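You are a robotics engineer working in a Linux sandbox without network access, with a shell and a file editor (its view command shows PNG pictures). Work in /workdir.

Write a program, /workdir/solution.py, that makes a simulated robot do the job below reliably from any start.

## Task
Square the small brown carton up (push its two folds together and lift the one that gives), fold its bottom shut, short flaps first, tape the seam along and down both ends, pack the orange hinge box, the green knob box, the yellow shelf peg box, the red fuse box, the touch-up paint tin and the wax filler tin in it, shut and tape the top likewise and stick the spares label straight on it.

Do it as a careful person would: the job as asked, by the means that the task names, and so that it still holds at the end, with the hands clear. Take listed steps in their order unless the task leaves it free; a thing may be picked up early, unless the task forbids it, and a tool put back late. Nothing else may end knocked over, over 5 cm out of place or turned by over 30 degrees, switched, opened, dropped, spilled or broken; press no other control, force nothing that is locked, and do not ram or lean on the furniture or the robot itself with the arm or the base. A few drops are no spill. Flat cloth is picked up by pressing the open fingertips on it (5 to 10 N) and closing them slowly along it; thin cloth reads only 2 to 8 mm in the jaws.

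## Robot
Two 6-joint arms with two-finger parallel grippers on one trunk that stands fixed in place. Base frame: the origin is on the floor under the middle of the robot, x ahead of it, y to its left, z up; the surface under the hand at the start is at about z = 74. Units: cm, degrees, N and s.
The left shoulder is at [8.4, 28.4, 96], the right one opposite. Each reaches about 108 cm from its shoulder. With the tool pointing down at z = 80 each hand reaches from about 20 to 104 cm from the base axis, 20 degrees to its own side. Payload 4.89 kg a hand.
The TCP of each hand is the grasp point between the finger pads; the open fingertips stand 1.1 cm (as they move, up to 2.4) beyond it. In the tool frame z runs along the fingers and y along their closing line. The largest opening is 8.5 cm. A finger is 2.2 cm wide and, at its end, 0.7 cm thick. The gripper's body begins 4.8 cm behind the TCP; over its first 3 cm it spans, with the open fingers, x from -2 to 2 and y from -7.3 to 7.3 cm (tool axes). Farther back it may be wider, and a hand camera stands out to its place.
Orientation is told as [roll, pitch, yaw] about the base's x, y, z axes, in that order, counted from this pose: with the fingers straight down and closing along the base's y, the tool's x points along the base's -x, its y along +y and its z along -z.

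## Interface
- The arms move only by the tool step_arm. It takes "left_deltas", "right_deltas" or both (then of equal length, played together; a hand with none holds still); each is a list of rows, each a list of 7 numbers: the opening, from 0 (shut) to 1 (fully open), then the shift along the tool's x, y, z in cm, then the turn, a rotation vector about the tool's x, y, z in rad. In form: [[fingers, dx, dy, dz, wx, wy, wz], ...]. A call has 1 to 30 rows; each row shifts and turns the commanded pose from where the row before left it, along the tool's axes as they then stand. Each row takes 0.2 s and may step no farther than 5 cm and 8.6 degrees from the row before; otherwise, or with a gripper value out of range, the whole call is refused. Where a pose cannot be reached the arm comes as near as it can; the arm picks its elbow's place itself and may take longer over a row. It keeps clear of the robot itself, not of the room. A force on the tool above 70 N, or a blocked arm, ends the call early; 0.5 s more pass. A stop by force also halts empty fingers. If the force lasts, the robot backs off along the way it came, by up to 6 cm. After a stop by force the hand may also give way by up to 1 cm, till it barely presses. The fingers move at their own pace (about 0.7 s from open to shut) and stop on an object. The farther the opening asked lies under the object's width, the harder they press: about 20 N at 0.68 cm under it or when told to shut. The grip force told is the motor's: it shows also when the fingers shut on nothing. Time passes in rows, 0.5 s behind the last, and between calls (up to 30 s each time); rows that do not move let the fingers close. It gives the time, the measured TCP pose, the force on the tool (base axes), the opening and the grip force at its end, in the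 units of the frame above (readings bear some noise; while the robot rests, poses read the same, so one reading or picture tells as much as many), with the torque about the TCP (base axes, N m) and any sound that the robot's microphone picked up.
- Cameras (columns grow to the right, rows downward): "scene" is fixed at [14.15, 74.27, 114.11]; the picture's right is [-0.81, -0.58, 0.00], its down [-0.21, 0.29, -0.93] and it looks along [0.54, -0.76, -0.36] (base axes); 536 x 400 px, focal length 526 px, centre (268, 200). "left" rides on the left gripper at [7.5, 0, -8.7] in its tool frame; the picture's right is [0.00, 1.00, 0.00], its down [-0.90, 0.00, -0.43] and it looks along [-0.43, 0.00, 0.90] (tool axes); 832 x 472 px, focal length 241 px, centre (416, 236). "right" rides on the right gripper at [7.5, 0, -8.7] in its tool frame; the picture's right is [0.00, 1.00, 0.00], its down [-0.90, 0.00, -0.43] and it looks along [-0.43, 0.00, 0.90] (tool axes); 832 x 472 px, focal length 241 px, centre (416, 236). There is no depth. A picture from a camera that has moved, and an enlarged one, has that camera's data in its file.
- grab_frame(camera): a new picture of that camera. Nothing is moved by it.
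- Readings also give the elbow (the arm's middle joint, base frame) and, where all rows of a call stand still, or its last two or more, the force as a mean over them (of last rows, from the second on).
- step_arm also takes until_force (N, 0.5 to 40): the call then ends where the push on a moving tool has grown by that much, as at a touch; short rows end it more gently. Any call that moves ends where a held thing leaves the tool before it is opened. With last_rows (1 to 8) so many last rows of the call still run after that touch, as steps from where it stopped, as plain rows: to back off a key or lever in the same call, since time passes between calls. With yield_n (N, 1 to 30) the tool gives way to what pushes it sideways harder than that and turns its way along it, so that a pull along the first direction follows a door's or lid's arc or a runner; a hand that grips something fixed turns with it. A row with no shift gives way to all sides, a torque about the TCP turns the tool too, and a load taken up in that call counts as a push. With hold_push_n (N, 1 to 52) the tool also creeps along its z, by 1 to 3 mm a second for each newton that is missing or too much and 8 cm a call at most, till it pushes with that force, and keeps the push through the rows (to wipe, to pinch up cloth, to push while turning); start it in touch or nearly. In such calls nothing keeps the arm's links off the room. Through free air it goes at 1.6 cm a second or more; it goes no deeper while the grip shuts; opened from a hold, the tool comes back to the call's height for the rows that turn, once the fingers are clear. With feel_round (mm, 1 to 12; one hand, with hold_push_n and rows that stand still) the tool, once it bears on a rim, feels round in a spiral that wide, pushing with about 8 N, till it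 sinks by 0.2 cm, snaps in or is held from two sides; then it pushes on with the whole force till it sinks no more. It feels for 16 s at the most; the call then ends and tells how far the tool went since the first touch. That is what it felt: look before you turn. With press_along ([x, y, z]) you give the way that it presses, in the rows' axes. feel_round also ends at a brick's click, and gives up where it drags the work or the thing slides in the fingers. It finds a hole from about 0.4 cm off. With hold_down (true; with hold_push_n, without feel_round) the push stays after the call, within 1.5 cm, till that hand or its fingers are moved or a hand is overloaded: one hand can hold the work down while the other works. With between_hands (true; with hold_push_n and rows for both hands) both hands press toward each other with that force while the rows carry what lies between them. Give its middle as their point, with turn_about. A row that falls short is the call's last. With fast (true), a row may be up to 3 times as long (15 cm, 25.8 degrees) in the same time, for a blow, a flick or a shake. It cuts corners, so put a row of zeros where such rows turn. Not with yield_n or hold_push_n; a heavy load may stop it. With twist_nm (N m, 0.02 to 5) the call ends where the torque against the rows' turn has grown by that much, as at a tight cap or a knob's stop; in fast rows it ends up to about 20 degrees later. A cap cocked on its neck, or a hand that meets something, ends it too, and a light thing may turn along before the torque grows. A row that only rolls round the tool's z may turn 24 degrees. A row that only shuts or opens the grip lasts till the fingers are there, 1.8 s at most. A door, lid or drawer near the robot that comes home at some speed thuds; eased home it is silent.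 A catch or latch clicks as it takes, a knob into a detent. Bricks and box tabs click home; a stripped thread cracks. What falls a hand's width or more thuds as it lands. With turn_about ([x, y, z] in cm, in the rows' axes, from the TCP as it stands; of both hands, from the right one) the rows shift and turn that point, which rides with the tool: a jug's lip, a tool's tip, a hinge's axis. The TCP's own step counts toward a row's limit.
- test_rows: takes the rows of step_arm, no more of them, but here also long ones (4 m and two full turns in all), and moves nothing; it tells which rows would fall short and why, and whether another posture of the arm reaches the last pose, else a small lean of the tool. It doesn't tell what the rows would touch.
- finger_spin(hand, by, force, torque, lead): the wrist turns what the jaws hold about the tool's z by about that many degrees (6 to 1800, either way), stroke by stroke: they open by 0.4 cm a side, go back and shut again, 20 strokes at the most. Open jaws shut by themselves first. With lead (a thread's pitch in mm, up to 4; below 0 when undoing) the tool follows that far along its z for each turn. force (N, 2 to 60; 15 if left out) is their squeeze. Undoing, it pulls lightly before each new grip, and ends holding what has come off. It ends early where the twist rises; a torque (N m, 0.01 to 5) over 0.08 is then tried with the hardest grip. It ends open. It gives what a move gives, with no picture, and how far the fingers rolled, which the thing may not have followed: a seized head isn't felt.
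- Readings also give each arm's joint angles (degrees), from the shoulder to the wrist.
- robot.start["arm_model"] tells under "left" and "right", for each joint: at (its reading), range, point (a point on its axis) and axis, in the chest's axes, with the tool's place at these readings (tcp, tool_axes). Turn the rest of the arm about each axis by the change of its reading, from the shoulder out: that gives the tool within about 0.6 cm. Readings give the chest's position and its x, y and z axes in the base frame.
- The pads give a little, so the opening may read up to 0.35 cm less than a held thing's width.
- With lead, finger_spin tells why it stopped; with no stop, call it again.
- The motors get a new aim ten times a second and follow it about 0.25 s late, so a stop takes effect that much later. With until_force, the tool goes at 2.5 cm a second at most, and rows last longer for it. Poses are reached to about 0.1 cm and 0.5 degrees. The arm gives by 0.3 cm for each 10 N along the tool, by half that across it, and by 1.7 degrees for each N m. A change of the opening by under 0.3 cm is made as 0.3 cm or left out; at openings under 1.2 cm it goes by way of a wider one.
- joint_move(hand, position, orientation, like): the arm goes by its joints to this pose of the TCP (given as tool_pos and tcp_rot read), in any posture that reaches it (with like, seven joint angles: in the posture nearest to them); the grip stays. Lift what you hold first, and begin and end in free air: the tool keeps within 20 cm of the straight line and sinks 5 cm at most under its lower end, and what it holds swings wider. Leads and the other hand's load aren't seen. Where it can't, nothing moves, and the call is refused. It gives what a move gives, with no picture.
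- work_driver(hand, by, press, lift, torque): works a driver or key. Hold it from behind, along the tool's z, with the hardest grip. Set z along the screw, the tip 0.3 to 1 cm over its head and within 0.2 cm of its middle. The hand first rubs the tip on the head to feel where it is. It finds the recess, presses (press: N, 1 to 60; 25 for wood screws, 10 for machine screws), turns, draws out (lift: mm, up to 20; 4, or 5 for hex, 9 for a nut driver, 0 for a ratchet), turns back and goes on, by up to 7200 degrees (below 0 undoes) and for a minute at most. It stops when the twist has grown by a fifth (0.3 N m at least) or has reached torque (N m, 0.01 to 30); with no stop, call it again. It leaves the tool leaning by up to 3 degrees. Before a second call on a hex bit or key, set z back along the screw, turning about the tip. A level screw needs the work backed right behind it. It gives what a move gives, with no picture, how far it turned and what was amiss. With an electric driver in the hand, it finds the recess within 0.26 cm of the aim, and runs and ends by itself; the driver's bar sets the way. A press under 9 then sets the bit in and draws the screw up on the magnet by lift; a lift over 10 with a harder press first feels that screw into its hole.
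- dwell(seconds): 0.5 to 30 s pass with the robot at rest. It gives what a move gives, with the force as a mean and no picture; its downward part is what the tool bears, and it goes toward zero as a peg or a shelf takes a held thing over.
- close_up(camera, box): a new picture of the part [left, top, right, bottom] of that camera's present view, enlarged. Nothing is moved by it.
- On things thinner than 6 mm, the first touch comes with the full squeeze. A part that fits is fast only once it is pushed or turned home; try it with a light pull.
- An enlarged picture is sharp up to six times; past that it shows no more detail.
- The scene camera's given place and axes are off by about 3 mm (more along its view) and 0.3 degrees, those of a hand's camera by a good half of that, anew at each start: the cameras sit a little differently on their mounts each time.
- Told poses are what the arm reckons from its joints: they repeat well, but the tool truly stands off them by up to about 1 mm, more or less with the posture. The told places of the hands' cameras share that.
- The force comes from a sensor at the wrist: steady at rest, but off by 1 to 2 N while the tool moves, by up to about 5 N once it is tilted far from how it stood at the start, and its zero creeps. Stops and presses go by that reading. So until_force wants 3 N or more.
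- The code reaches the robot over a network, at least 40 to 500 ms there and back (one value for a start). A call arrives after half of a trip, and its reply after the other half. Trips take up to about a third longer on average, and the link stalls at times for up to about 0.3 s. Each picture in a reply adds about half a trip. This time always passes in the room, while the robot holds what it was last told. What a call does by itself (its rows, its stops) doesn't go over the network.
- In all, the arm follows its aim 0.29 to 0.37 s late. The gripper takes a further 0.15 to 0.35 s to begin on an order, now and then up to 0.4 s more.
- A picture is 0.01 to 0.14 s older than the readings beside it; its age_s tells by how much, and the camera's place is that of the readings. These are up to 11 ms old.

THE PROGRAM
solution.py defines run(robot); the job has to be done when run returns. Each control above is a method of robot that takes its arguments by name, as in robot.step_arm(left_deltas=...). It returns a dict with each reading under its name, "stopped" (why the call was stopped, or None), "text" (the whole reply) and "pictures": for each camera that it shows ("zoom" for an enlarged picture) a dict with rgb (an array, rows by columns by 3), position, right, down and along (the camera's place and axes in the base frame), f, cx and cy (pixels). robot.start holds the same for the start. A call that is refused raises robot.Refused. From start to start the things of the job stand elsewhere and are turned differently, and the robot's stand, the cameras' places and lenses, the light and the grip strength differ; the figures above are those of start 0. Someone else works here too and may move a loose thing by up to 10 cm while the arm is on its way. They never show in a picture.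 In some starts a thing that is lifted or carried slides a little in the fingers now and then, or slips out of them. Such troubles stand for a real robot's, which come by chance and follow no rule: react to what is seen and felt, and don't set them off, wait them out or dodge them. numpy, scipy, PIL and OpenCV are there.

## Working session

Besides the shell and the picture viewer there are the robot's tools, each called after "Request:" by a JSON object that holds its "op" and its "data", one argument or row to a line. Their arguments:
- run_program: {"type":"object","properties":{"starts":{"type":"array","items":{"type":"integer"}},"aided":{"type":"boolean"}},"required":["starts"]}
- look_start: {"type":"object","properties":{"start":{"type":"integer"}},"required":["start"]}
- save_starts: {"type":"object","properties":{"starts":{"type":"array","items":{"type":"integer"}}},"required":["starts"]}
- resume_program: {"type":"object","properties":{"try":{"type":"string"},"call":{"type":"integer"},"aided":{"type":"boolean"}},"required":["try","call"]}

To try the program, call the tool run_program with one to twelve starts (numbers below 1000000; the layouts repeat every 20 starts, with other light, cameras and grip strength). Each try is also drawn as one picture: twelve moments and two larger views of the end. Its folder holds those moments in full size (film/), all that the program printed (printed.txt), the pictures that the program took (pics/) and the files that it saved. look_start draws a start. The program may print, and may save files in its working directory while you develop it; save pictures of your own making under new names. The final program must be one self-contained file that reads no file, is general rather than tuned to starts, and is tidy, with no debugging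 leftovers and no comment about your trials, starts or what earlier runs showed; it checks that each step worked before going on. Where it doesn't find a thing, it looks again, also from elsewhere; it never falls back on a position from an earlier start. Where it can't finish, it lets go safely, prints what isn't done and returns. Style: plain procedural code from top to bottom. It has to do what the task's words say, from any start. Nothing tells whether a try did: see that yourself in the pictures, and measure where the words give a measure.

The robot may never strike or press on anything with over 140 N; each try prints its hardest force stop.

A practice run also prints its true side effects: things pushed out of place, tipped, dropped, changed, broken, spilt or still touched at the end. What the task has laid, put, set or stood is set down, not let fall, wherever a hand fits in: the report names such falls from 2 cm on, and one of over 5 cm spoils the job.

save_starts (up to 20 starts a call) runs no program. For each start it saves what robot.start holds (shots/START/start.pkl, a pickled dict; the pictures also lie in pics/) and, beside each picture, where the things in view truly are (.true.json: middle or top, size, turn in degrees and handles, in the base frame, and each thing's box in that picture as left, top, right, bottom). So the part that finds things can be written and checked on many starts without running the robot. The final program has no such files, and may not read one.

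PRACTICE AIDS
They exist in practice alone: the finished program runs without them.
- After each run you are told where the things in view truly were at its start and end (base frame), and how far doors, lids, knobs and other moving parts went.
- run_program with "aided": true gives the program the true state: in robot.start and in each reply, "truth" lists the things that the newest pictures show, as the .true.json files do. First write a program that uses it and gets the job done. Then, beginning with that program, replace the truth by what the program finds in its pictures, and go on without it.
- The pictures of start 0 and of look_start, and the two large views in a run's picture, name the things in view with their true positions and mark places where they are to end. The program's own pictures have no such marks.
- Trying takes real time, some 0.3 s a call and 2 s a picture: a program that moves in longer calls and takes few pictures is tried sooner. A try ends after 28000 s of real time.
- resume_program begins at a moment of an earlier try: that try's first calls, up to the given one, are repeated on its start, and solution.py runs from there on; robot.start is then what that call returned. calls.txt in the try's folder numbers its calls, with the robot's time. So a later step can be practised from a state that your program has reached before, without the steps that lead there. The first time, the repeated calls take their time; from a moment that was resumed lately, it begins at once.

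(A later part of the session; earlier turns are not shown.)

Request:
{"op": "run_program", "data": {
  "starts": [25,22,23,31,27,34],
  "aided": true
}}

```text
start 25: the program ran to its end; ended at 963 s after 572 calls; force stops 0; side effects: spares pegs was dropped, not set down; yellow shelf peg box was let fall 20 cm into its place; picture: runs/062_start25/film.png
truly, at the start (base frame, cm): small brown carton middle [72.7, 13.1, 74.2], turned -71.0 degrees; orange hinge box middle [103.3, 40.7, 75.8], turned 70.0 degrees; small brown carton inside top [68.5, 11.7, 81.6], turned -71.0 degrees; green knob box middle [87.3, 49.6, 75.8], turned -103.0 degrees; yellow shelf peg box middle [101.4, 28.6, 75.3], turned -38.0 degrees; red fuse box middle [87.7, 39.5, 75.4], turned 60.0 degrees; touch-up paint tin middle [88.1, 21.2, 76.0], turned 104.0 degrees; wax filler tin middle [66.6, 44.7, 75.2], turned 143.0 degrees; spares label middle [73.1, -43.2, 81.5], turned -95.0 degrees; small brown carton back bottom flap middle [69.1, -3.4, 75.1], turned to 0.0 degrees (shut 90.0, open 0.0); small brown carton back wall middle [77.4, -0.7, 75.1], turned to 178.0 degrees (shut 90.0, open 0.0); blue tape gun middle [83.4, -22.5, 76.9], turned 13.0 degrees; small brown carton front bottom flap middle [64.4, 10.3, 74.2], turned to 0.0 degrees (shut 90.0, open 0.0); small brown carton left bottom flap middle [63.8, 13.5, 74.8], turned to 0.0 degrees (shut 90.0, open 0.0); small brown carton back top flap middle [85.7, 2.1, 75.1], turned to 0.0 degrees (shut 90.0, open 0.0); small brown carton left wall middle [71.7, 16.2, 74.8], turned to 2.0 degrees (shut 90.0, open 0.0)
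truly, at the end (base frame, cm): small brown carton middle [66.8, 3.1, 79.2], turned 90.0 degrees; orange hinge box middle [111.7, 40.2, 75.8], turned 76.0 degrees; small brown carton inside top [74.2, 3.1, 74.8], turned 90.0 degrees; green knob box middle [87.3, 49.6, 75.8], turned -103.0 degrees; yellow shelf peg box middle [74.0, 1.6, 75.9], turned -83.0 degrees; red fuse box middle [87.7, 39.5, 75.4], turned 60.0 degrees; touch-up paint tin middle [88.1, 21.2, 76.0], turned 104.0 degrees; wax filler tin middle [74.1, 9.9, 75.9], turned -126.0 degrees; spares label middle [73.1, -43.2, 81.5], turned -95.0 degrees; small brown carton left top flap middle [74.3, -7.6, 87.6], turned to -0.0 degrees (shut 90.0, open 0.0); small brown carton right top flap middle [74.2, 13.8, 87.6], turned to 0.0 degrees (shut 90.0, open 0.0); small brown carton front top flap middle [66.8, 3.1, 88.0], turned to 0.4 degrees (shut 90.0, open 0.0); small brown carton left wall middle [74.3, -7.6, 79.2], turned to 90.4 degrees (shut 90.0, open 0.0); small brown carton right wall middle [74.2, 13.8, 79.2], turned to 90.4 degrees (shut 90.0, open 0.0); small brown carton back top flap middle [81.6, 3.0, 88.0], turned to 0.7 degrees (shut 90.0, open 0.0); label dispenser middle [74.6, -43.3, 77.7], turned -95.0 degrees
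truly, parts that move: small brown carton back bottom flap turns from 90 (shut) to 0 (open) degrees: 0 at the start, 0 to 90.3 on the way, 90.3 at the end; small brown carton back wall turns from 90 (shut) to 0 (open) degrees: 178 at the start, 45 to 178 on the way, 89.6 at the end; small brown carton front bottom flap turns from 90 (shut) to 0 (open) degrees: 0 at the start, 0 to 90.3 on the way, 90.3 at the end; small brown carton left bottom flap turns from 90 (shut) to 0 (open) degrees: 0 at the start, 0 to 159.8 on the way, 90 at the end; small brown carton back top flap turns from 90 (shut) to 0 (open) degrees: 0 at the start, 0 to 0.9 on the way, 0.7 at the end; small brown carton left wall turns from 90 (shut) to 0 (open) degrees: 2 at the start, 2 to 135 on the way, 90.4 at the end; small brown carton left top flap turns from 90 (shut) to 0 (open) degrees: 0 at the start, 0 to 0 on the way, -0 at the end; small brown carton right top flap turns from 90 (shut) to 0 (open) degrees: -0 at the start, -0 to -0 on the way, 0 at the end
Trouble at the step 'pack it': rig.
Trouble at the step 'pack it': the yellow shelf peg box could not be picked up.
Trouble at the step 'pack it': the yellow shelf peg box could not be picked up.
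Trouble at the step 'pack it': the yellow shelf peg box could not be picked up.
Trouble at the step 'pack it': the yellow shelf peg box could not be picked up.
Trouble at the step 'pack it': the yellow shelf peg box could not be picked up.
Trouble at the step 'pack it': the yellow shelf peg box could not be picked up.
Trouble at the step 'pack it': the yellow shelf peg box could not be picked up.
Trouble at the step 'pack it': the yellow shelf peg box could not be picked up.
Not done: pack it.

start 22: the program ran to its end; ended at 1487 s after 802 calls; force stops 0; side effects: spares knobs was dropped, not set down; spares paint was dropped, not set down; green knob box was let fall 17 cm into its place; touch-up paint tin was let fall 16 cm into its place; picture: runs/062_start22/film.png
truly, at the start (base frame, cm): small brown carton middle [71.9, 1.8, 74.2], turned -70.0 degrees; orange hinge box middle [89.6, 24.6, 75.8], turned -151.0 degrees; small brown carton inside top [67.7, 0.2, 81.6], turned -70.0 degrees; green knob box middle [75.4, 38.3, 75.8], turned 37.0 degrees; yellow shelf peg box middle [94.3, 7.1, 75.3], turned -16.0 degrees; red fuse box middle [76.7, 23.9, 75.4], turned 104.0 degrees; touch-up paint tin middle [86.2, 34.7, 76.0], turned 106.0 degrees; wax filler tin middle [98.0, 40.1, 75.2], turned -157.0 degrees; spares label middle [83.0, -45.9, 81.5], turned -104.0 degrees; small brown carton back bottom flap middle [68.7, -14.8, 75.1], turned to 0.0 degrees (shut 90.0, open 0.0); small brown carton back wall middle [76.9, -11.8, 75.1], turned to 178.0 degrees (shut 90.0, open 0.0); blue tape gun middle [78.7, -28.9, 76.9], turned 5.0 degrees; small brown carton front bottom flap middle [63.7, -1.3, 74.2], turned to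 0.0 degrees (shut 90.0, open 0.0); small brown carton left bottom flap middle [62.9, 1.9, 74.8], turned to 0.0 degrees (shut 90.0, open 0.0); small brown carton back top flap middle [85.2, -8.8, 75.1], turned to 0.0 degrees (shut 90.0, open 0.0); small brown carton left wall middle [70.8, 4.8, 74.8], turned to 2.0 degrees (shut 90.0, open 0.0)
truly, at the end (base frame, cm): small brown carton middle [62.7, 2.5, 79.2], turned 101.0 degrees; orange hinge box middle [66.4, 3.3, 76.5], turned 101.0 degrees; small brown carton inside top [70.0, 3.9, 74.8], turned 101.0 degrees; green knob box middle [73.0, 4.6, 76.3], turned 103.0 degrees; yellow shelf peg box middle [73.0, -3.0, 76.0], turned -170.0 degrees; red fuse box middle [73.4, 4.8, 79.5], turned 102.0 degrees; touch-up paint tin middle [64.9, 4.7, 80.3], turned 168.0 degrees; wax filler tin middle [68.7, 11.6, 75.9], turned -55.0 degrees; spares label middle [83.0, -45.9, 81.5], turned -104.0 degrees; small brown carton right top flap middle [68.0, 14.5, 87.6], turned to -1.4 degrees (shut 90.0, open 0.0); small brown carton left top flap middle [72.0, -6.6, 87.6], turned to 0.0 degrees (shut 90.0, open 0.0); small brown carton front top flap middle [62.7, 2.5, 88.0], turned to -1.3 degrees (shut 90.0, open 0.0); small brown carton right wall middle [68.0, 14.4, 79.2], turned to 89.6 degrees (shut 90.0, open 0.0); small brown carton left wall middle [72.0, -6.6, 79.2], turned to 89.6 degrees (shut 90.0, open 0.0); small brown carton back top flap middle [77.4, 5.3, 88.0], turned to -1.3 degrees (shut 90.0, open 0.0); blue tape gun middle [78.8, -28.7, 76.9], turned 5.0 degrees
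truly, parts that move: small brown carton back bottom flap turns from 90 (shut) to 0 (open) degrees: 0 at the start, 0 to 90.3 on the way, 89.9 at the end; small brown carton back wall turns from 90 (shut) to 0 (open) degrees: 178 at the start, 45 to 178 on the way, 90.4 at the end; small brown carton front bottom flap turns from 90 (shut) to 0 (open) degrees: 0 at the start, 0 to 90.3 on the way, 89.9 at the end; small brown carton left bottom flap turns from 90 (shut) to 0 (open) degrees: 0 at the start, 0 to 155.3 on the way, 89.7 at the end; small brown carton back top flap turns from 90 (shut) to 0 (open) degrees: 0 at the start, -3.8 to 1.7 on the way, -1.3 at the end; small brown carton left wall turns from 90 (shut) to 0 (open) degrees: 2 at the start, 2 to 135 on the way, 89.6 at the end; small brown carton left top flap turns from 90 (shut) to 0 (open) degrees: 0 at the start, 0 to 0 on the way, 0 at the end; small brown carton right wall turns from 90 (shut) to 0 (open) degrees: 2 at the start, 2 to 91.7 on the way, 89.6 at the end
Trouble at the step 'pack it': rig.
Trouble at the step 'pack it': rig.
Trouble at the step 'pack it': rig.
Trouble at the step 'pack it': the green knob box could not be picked up.
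Trouble at the step 'pack it': the green knob box slipped out of the fingers.
Trouble at the step 'pack it': the green knob box could not be picked up.
Trouble at the step 'pack it': the green knob box slipped out of the fingers.
Trouble at the step 'pack it': rig.
Trouble at the step 'pack it': the touch-up paint tin could not be picked up.
Not done: pack it.

start 23: the program ran to its end; ended at 1084 s after 592 calls; force stops 0; side effects: none; picture: runs/062_start23/film.png
truly, at the start (base frame, cm): small brown carton middle [71.9, 0.1, 74.2], turned -90.0 degrees; orange hinge box middle [73.1, 18.4, 75.8], turned 17.0 degrees; small brown carton inside top [67.5, 0.1, 81.6], turned -90.0 degrees; green knob box middle [68.4, 28.8, 75.8], turned -98.0 degrees; yellow shelf peg box middle [85.2, 32.7, 75.3], turned -114.0 degrees; red fuse box middle [63.9, 18.2, 75.4], turned -167.0 degrees; touch-up paint tin middle [84.5, 16.4, 76.0], turned -20.0 degrees; wax filler tin middle [97.4, 32.5, 75.2], turned 23.0 degrees; spares label middle [89.5, -52.2, 81.5], turned -51.0 degrees; small brown carton right bottom flap middle [63.7, -17.7, 74.4], turned to -0.0 degrees (shut 90.0, open 0.0); small brown carton back bottom flap middle [63.3, -14.5, 75.1], turned to 0.0 degrees (shut 90.0, open 0.0); small brown carton back wall middle [72.0, -14.4, 75.1], turned to 178.0 degrees (shut 90.0, open 0.0); blue tape gun middle [76.5, -35.8, 76.9], turned -1.0 degrees; small brown carton back top flap middle [80.8, -14.4, 75.1], turned to 0.0 degrees (shut 90.0, open 0.0); small brown carton front bottom flap middle [63.2, 0.0, 74.2], turned to 0.0 degrees (shut 90.0, open 0.0); small brown carton left bottom flap middle [63.6, 3.3, 74.8],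 turned to 0.0 degrees (shut 90.0, open 0.0)
truly, at the end (base frame, cm): small brown carton middle [67.1, 1.2, 79.2], turned 90.0 degrees; orange hinge box middle [71.0, 1.2, 76.5], turned -90.0 degrees; small brown carton inside top [74.5, 1.3, 74.8], turned 90.0 degrees; green knob box middle [78.3, 1.3, 76.5], turned 90.0 degrees; yellow shelf peg box middle [76.0, -6.2, 76.0], turned 180.0 degrees; red fuse box middle [78.1, 1.2, 79.7], turned 90.0 degrees; touch-up paint tin middle [71.3, 1.1, 80.3], turned -121.0 degrees; wax filler tin middle [74.7, 9.3, 75.9], turned 116.0 degrees; spares label middle [89.5, -52.2, 81.5], turned -51.0 degrees; small brown carton left top flap middle [74.6, -9.4, 87.6], turned to 0.0 degrees (shut 90.0, open 0.0); small brown carton right top flap middle [74.5, 12.0, 87.6], turned to -0.0 degrees (shut 90.0, open 0.0); small brown carton front top flap middle [67.2, 1.2, 88.0], turned to 1.2 degrees (shut 90.0, open 0.0); small brown carton left wall middle [74.6, -9.4, 79.2], turned to 89.8 degrees (shut 90.0, open 0.0); small brown carton right wall middle [74.5, 12.0, 79.2], turned to 89.8 degrees (shut 90.0, open 0.0); small brown carton back top flap middle [82.1, 1.3, 88.0], turned to -1.2 degrees (shut 90.0, open 0.0); blue tape gun middle [76.8, -35.6, 76.9], turned -1.0 degrees
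truly, parts that move: small brown carton right bottom flap turns from 90 (shut) to 0 (open) degrees: -0 at the start, -0 to 170.5 on the way, 89.9 at the end; small brown carton back bottom flap turns from 90 (shut) to 0 (open) degrees: 0 at the start, 0 to 90.3 on the way, 90.2 at the end; small brown carton back wall turns from 90 (shut) to 0 (open) degrees: 178 at the start, 45 to 178 on the way, 90.2 at the end; small brown carton back top flap turns from 90 (shut) to 0 (open) degrees: 0 at the start, -1.2 to 1.1 on the way, -1.2 at the end; small brown carton front bottom flap turns from 90 (shut) to 0 (open) degrees: 0 at the start, 0 to 90.3 on the way, 90.2 at the end; small brown carton left bottom flap turns from 90 (shut) to 0 (open) degrees: 0 at the start, 0 to 155 on the way, 89.9 at the end; small brown carton left wall turns from 90 (shut) to 0 (open) degrees: 2 at the start, 2 to 135 on the way, 89.8 at the end; small brown carton left top flap turns from 90 (shut) to 0 (open) degrees: 0 at the start, 0 to 0 on the way, 0 at the end
Trouble at the step 'pack it': rig.
Trouble at the step 'pack it': the orange hinge box slipped out of the fingers.
Trouble at the step 'pack it': rig.
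Trouble at the step 'pack it': the green knob box slipped out of the fingers.
Trouble at the step 'pack it': the touch-up paint tin slipped out of the fingers.
Trouble at the step 'pack it': the touch-up paint tin slipped out of the fingers.
The carton is packed, taped and labelled.

start 31: the program ran to its end; ended at 1267 s after 622 calls; force stops 0; side effects: spares hinges was dropped, not set down; spares knobs was dropped, not set down; orange hinge box was let fall 16 cm into its place; green knob box was let fall 16 cm into its place; picture: runs/062_start31/film.png
truly, at the start (base frame, cm): small brown carton middle [72.1, 3.6, 74.2], turned -83.0 degrees; orange hinge box middle [69.3, 29.6, 75.8], turned -65.0 degrees; small brown carton inside top [67.6, 3.1, 81.6], turned -83.0 degrees; green knob box middle [87.6, 36.4, 75.8], turned -102.0 degrees; yellow shelf peg box middle [79.6, 38.3, 75.3], turned 142.0 degrees; red fuse box middle [98.0, 27.5, 75.4], turned 36.0 degrees; touch-up paint tin middle [88.8, 22.5, 76.0], turned -40.0 degrees; wax filler tin middle [98.6, 17.3, 75.2], turned -92.0 degrees; spares label middle [93.6, -47.8, 81.5], turned -75.0 degrees; small brown carton back bottom flap middle [65.1, -11.8, 75.1], turned to 0.0 degrees (shut 90.0, open 0.0); small brown carton back wall middle [73.8, -10.8, 75.1], turned to 178.0 degrees (shut 90.0, open 0.0); small brown carton front bottom flap middle [63.4, 2.6, 74.2], turned to 0.0 degrees (shut 90.0, open 0.0); small brown carton left bottom flap middle [63.4, 5.9, 74.8], turned to 0.0 degrees (shut 90.0, open 0.0); small brown carton left wall middle [71.7, 6.9, 74.8], turned to 2.0 degrees (shut 90.0, open 0.0); small brown carton left top flap middle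 [80.0, 7.9, 74.8], turned to 0.0 degrees (shut 90.0, open 0.0); small brown carton back top flap middle [82.5, -9.7, 75.1], turned to 0.0 degrees (shut 90.0, open 0.0)
truly, at the end (base frame, cm): small brown carton middle [65.5, 0.4, 79.2], turned 101.0 degrees; orange hinge box middle [69.3, 1.1, 76.5], turned -78.0 degrees; small brown carton inside top [72.8, 1.9, 74.8], turned 101.0 degrees; green knob box middle [76.3, 2.3, 76.5], turned -79.0 degrees; yellow shelf peg box middle [75.8, -5.9, 76.0], turned -1.0 degrees; red fuse box middle [76.3, 2.3, 79.7], turned -78.0 degrees; touch-up paint tin middle [69.6, 1.1, 80.3], turned -122.0 degrees; wax filler tin middle [74.8, 10.1, 75.9], turned 123.0 degrees; spares label middle [93.6, -47.8, 81.5], turned -75.0 degrees; small brown carton left top flap middle [74.9, -8.8, 87.6], turned to 0.0 degrees (shut 90.0, open 0.0); small brown carton right top flap middle [70.7, 12.3, 87.6], turned to -1.1 degrees (shut 90.0, open 0.0); small brown carton front top flap middle [65.4, 0.4, 88.0], turned to -1.4 degrees (shut 90.0, open 0.0); small brown carton left wall middle [74.9, -8.8, 79.2], turned to 91.3 degrees (shut 90.0, open 0.0); small brown carton right wall middle [70.8, 12.2, 79.2], turned to 91.3 degrees (shut 90.0, open 0.0); small brown carton back top flap middle [80.2, 3.0, 88.0], turned to -1.5 degrees (shut 90.0, open 0.0); small brown carton left bottom flap middle [74.2, -5.1, 74.5], turned to 89.7 degrees (shut 90.0, open 0.0)
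truly, parts that move: small brown carton back bottom flap turns from 90 (shut) to 0 (open) degrees: 0 at the start, 0 to 90.4 on the way, 90 at the end; small brown carton back wall turns from 90 (shut) to 0 (open) degrees: 178 at the start, 45 to 178 on the way, 88.7 at the end; small brown carton front bottom flap turns from 90 (shut) to 0 (open) degrees: 0 at the start, 0 to 90.3 on the way, 90 at the end; small brown carton left bottom flap turns from 90 (shut) to 0 (open) degrees: 0 at the start, 0 to 161.6 on the way, 89.7 at the end; small brown carton left wall turns from 90 (shut) to 0 (open) degrees: 2 at the start, 2 to 135 on the way, 91.3 at the end; small brown carton left top flap turns from 90 (shut) to 0 (open) degrees: 0 at the start, 0 to 0 on the way, 0 at the end; small brown carton back top flap turns from 90 (shut) to 0 (open) degrees: 0 at the start, -4.8 to 1.2 on the way, -1.5 at the end; small brown carton front top flap turns from 90 (shut) to 0 (open) degrees: 0 at the start, -3.3 to 1.3 on the way, -1.4 at the end
Trouble at the step 'pack it': rig.
Trouble at the step 'pack it': rig.
Trouble at the step 'pack it': rig.
Trouble at the step 'pack it': the green knob box slipped out of the fingers.
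Trouble at the step 'pack it': the green knob box slipped out of the fingers.
The carton is packed, taped and labelled.

start 27: the program ran to its end; ended at 948 s after 493 calls; force stops 0; side effects: spares hinges was dropped, not set down; orange hinge box was let fall 19 cm into its place; picture: runs/062_start27/film.png
truly, at the start (base frame, cm): small brown carton middle [61.6, 15.7, 74.2], turned -87.0 degrees; orange hinge box middle [52.3, 42.0, 75.8], turned -4.0 degrees; small brown carton inside top [57.2, 15.5, 81.6], turned -87.0 degrees; green knob box middle [73.0, 43.8, 75.8], turned 26.0 degrees; yellow shelf peg box middle [82.8, -3.8, 75.3], turned -104.0 degrees; red fuse box middle [68.1, 34.7, 75.4], turned -1.0 degrees; touch-up paint tin middle [84.5, 9.7, 76.0], turned -86.0 degrees; wax filler tin middle [86.3, 36.2, 75.2], turned -140.0 degrees; spares label middle [66.3, -49.1, 81.5], turned -101.0 degrees; small brown carton back wall middle [62.3, 1.2, 75.1], turned to 178.0 degrees (shut 90.0, open 0.0); small brown carton back top flap middle [71.0, 1.6, 75.1], turned to 0.0 degrees (shut 90.0, open 0.0); small brown carton right bottom flap middle [54.1, -2.4, 74.4], turned to -0.0 degrees (shut 90.0, open 0.0); small brown carton back bottom flap middle [53.5, 0.8, 75.1], turned to 0.0 degrees (shut 90.0, open 0.0); blue tape gun middle [72.6, -32.9, 76.9], turned -6.0 degrees; small brown carton front top flap middle [70.4, 16.1, 74.2], turned to 0.0 degrees (shut 90.0, open 0.0); small brown carton front bottom flap middle [52.9, 15.3, 74.2], turned to 0.0 degrees (shut 90.0, open 0.0)
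truly, at the end (base frame, cm): small brown carton middle [57.7, 3.1, 79.2], turned 90.0 degrees; orange hinge box middle [61.6, 3.2, 76.5], turned 90.0 degrees; small brown carton inside top [65.2, 3.1, 74.8], turned 90.0 degrees; green knob box middle [68.4, 3.1, 76.5], turned -90.0 degrees; yellow shelf peg box middle [67.0, -4.4, 76.1], turned 179.0 degrees; red fuse box middle [68.8, 3.1, 79.7], turned -89.0 degrees; touch-up paint tin middle [61.8, 3.0, 80.3], turned -173.0 degrees; wax filler tin middle [65.5, 10.8, 76.0], turned -49.0 degrees; spares label middle [66.3, -49.1, 81.5], turned -101.0 degrees; small brown carton left top flap middle [65.2, -7.7, 87.6], turned to -0.0 degrees (shut 90.0, open 0.0); small brown carton right top flap middle [65.1, 13.7, 87.6], turned to 0.0 degrees (shut 90.0, open 0.0); small brown carton front top flap middle [57.8, 3.1, 88.0], turned to 0.9 degrees (shut 90.0, open 0.0); small brown carton left wall middle [65.2, -7.7, 79.3], turned to 90.7 degrees (shut 90.0, open 0.0); small brown carton right wall middle [65.1, 13.7, 79.3], turned to 90.7 degrees (shut 90.0, open 0.0); small brown carton back top flap middle [72.5, 3.0, 88.1], turned to 0.5 degrees (shut 90.0, open 0.0); blue tape gun middle [72.7, -32.8, 76.9], turned -6.0 degrees
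truly, parts that move: small brown carton back wall turns from 90 (shut) to 0 (open) degrees: 178 at the start, 45 to 178 on the way, 89.3 at the end; small brown carton back top flap turns from 90 (shut) to 0 (open) degrees: 0 at the start, 0 to 1.4 on the way, 0.5 at the end; small brown carton right bottom flap turns from 90 (shut) to 0 (open) degrees: -0 at the start, -0 to 166.1 on the way, 89.7 at the end; small brown carton back bottom flap turns from 90 (shut) to 0 (open) degrees: 0 at the start, 0 to 90.3 on the way, 89.8 at the end; small brown carton front top flap turns from 90 (shut) to 0 (open) degrees: 0 at the start, 0 to 1 on the way, 0.9 at the end; small brown carton front bottom flap turns from 90 (shut) to 0 (open) degrees: 0 at the start, 0 to 90.3 on the way, 89.8 at the end; small brown carton left bottom flap turns from 90 (shut) to 0 (open) degrees: 0 at the start, 0 to 158.6 on the way, 89.7 at the end; small brown carton left wall turns from 90 (shut) to 0 (open) degrees: 2 at the start, 2 to 135 on the way, 90.7 at the end
Trouble at the step 'pack it': rig.
Trouble at the step 'pack it': rig.
The carton is packed, taped and labelled.

start 34: the program ran to its end; ended at 1698 s after 804 calls; force stops 0; side effects: spares paint was dropped, not set down; spares knobs was dropped, not set down; green knob box was let fall 19 cm into its place; touch-up paint tin was let fall 17 cm into its place; picture: runs/062_start34/film.png
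truly, at the start (base frame, cm): small brown carton middle [68.5, 19.4, 74.2], turned -75.0 degrees; orange hinge box middle [92.6, 39.8, 75.8], turned -120.0 degrees; small brown carton inside top [64.2, 18.2, 81.6], turned -75.0 degrees; green knob box middle [75.1, 46.4, 75.8], turned 102.0 degrees; yellow shelf peg box middle [68.5, 38.7, 75.3], turned 5.0 degrees; red fuse box middle [89.1, 22.3, 75.4], turned 97.0 degrees; touch-up paint tin middle [81.3, 37.6, 76.0], turned -142.0 degrees; wax filler tin middle [88.2, 55.5, 75.2], turned 39.0 degrees; spares label middle [66.3, -30.7, 81.5], turned -103.0 degrees; small brown carton back bottom flap middle [63.8, 3.1, 75.1], turned to 0.0 degrees (shut 90.0, open 0.0); small brown carton back wall middle [72.2, 5.4, 75.1], turned to 178.0 degrees (shut 90.0, open 0.0); blue tape gun middle [74.1, -15.3, 76.9], turned 3.0 degrees; small brown carton front bottom flap middle [60.0, 17.1, 74.2], turned to 0.0 degrees (shut 90.0, open 0.0); small brown carton back top flap middle [80.7, 7.7, 75.1], turned to 0.0 degrees (shut 90.0, open 0.0); small brown carton left bottom flap middle [59.5, 20.4, 74.8], turned to 0.0 degrees (shut 90.0, open 0.0); label dispenser middle [67.7, -31.1, 77.7], turned -103.0 degrees
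truly, at the end (base frame, cm): small brown carton middle [63.7, 5.4, 79.2], turned 83.0 degrees; orange hinge box middle [67.9, 4.7, 76.5], turned 82.0 degrees; small brown carton inside top [71.1, 4.5, 74.8], turned 83.0 degrees; green knob box middle [74.8, 3.2, 76.4], turned 90.0 degrees; yellow shelf peg box middle [71.3, -3.0, 76.0], turned -7.0 degrees; red fuse box middle [74.7, 2.7, 79.6], turned 94.0 degrees; touch-up paint tin middle [75.8, 10.8, 77.0], turned -10.0 degrees; wax filler tin middle [71.2, 12.5, 75.9], turned 121.0 degrees; spares label middle [66.2, -30.8, 81.5], turned -103.0 degrees; small brown carton left top flap middle [69.8, -6.2, 87.6], turned to 0.0 degrees (shut 90.0, open 0.0); small brown carton right top flap middle [72.4, 15.1, 87.6], turned to -1.4 degrees (shut 90.0, open 0.0); small brown carton front top flap middle [63.7, 5.4, 88.0], turned to -1.2 degrees (shut 90.0, open 0.0); label dispenser middle [67.7, -31.1, 77.7], turned -103.0 degrees; small brown carton left wall middle [69.8, -6.2, 79.2], turned to 90.6 degrees (shut 90.0, open 0.0); small brown carton right wall middle [72.4, 15.0, 79.2], turned to 90.6 degrees (shut 90.0, open 0.0); blue tape gun middle [74.2, -15.6, 76.9], turned 3.0 degrees
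truly, parts that move: small brown carton back bottom flap turns from 90 (shut) to 0 (open) degrees: 0 at the start, 0 to 90.3 on the way, 90 at the end; small brown carton back wall turns from 90 (shut) to 0 (open) degrees: 178 at the start, 45 to 178 on the way, 89.4 at the end; small brown carton front bottom flap turns from 90 (shut) to 0 (open) degrees: 0 at the start, 0 to 90.3 on the way, 90 at the end; small brown carton back top flap turns from 90 (shut) to 0 (open) degrees: 0 at the start, -4.3 to 1.1 on the way, -1.3 at the end; small brown carton left bottom flap turns from 90 (shut) to 0 (open) degrees: 0 at the start, 0 to 170 on the way, 89.7 at the end; small brown carton left wall turns from 90 (shut) to 0 (open) degrees: 2 at the start, 2 to 135 on the way, 90.6 at the end; small brown carton left top flap turns from 90 (shut) to 0 (open) degrees: 0 at the start, 0 to 0 on the way, 0 at the end; small brown carton right wall turns from 90 (shut) to 0 (open) degrees: 2 at the start, 2 to 135 on the way, 90.6 at the end
Trouble at the step 'tape the bottom': the tape gun slipped out of the fingers.
Trouble at the step 'pack it': rig.
Trouble at the step 'pack it': a hand did not get to its place (stopped in row 4 (left hand): the arm was blocked (hand on something outside); the commanded pose is now the measured one).
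Trouble at the step 'pack it': rig.
Trouble at the step 'pack it': the green knob box could not be picked up.
Trouble at the step 'pack it': the green knob box could not be picked up.
Trouble at the step 'pack it': the touch-up paint tin slipped out of the fingers.
Trouble at the step 'pack it': rig.
Trouble at the step 'pack it': the touch-up paint tin could not be picked up.
Trouble at the step 'pack it': the touch-up paint tin could not be picked up.
Not done: pack it.
```

```bash
cd /workdir && ls runs | tail -20 && wc -l src/*.py
```

```text
060_start85
060_start86
060_start87
060_start88
060_start89
060_start90
061_start20
061_start21
061_start23
061_start27
061_start31
061_start34
061_start82
061_start85
062_start22
062_start23
062_start25
062_start27
062_start31
062_start34
  258 src/a_core.py
  318 src/b_see.py
  281 src/c_square.py
  407 src/d_close.py
  305 src/e_pack.py
  117 src/f_label.py
   60 src/z_run.py
 1746 total
```

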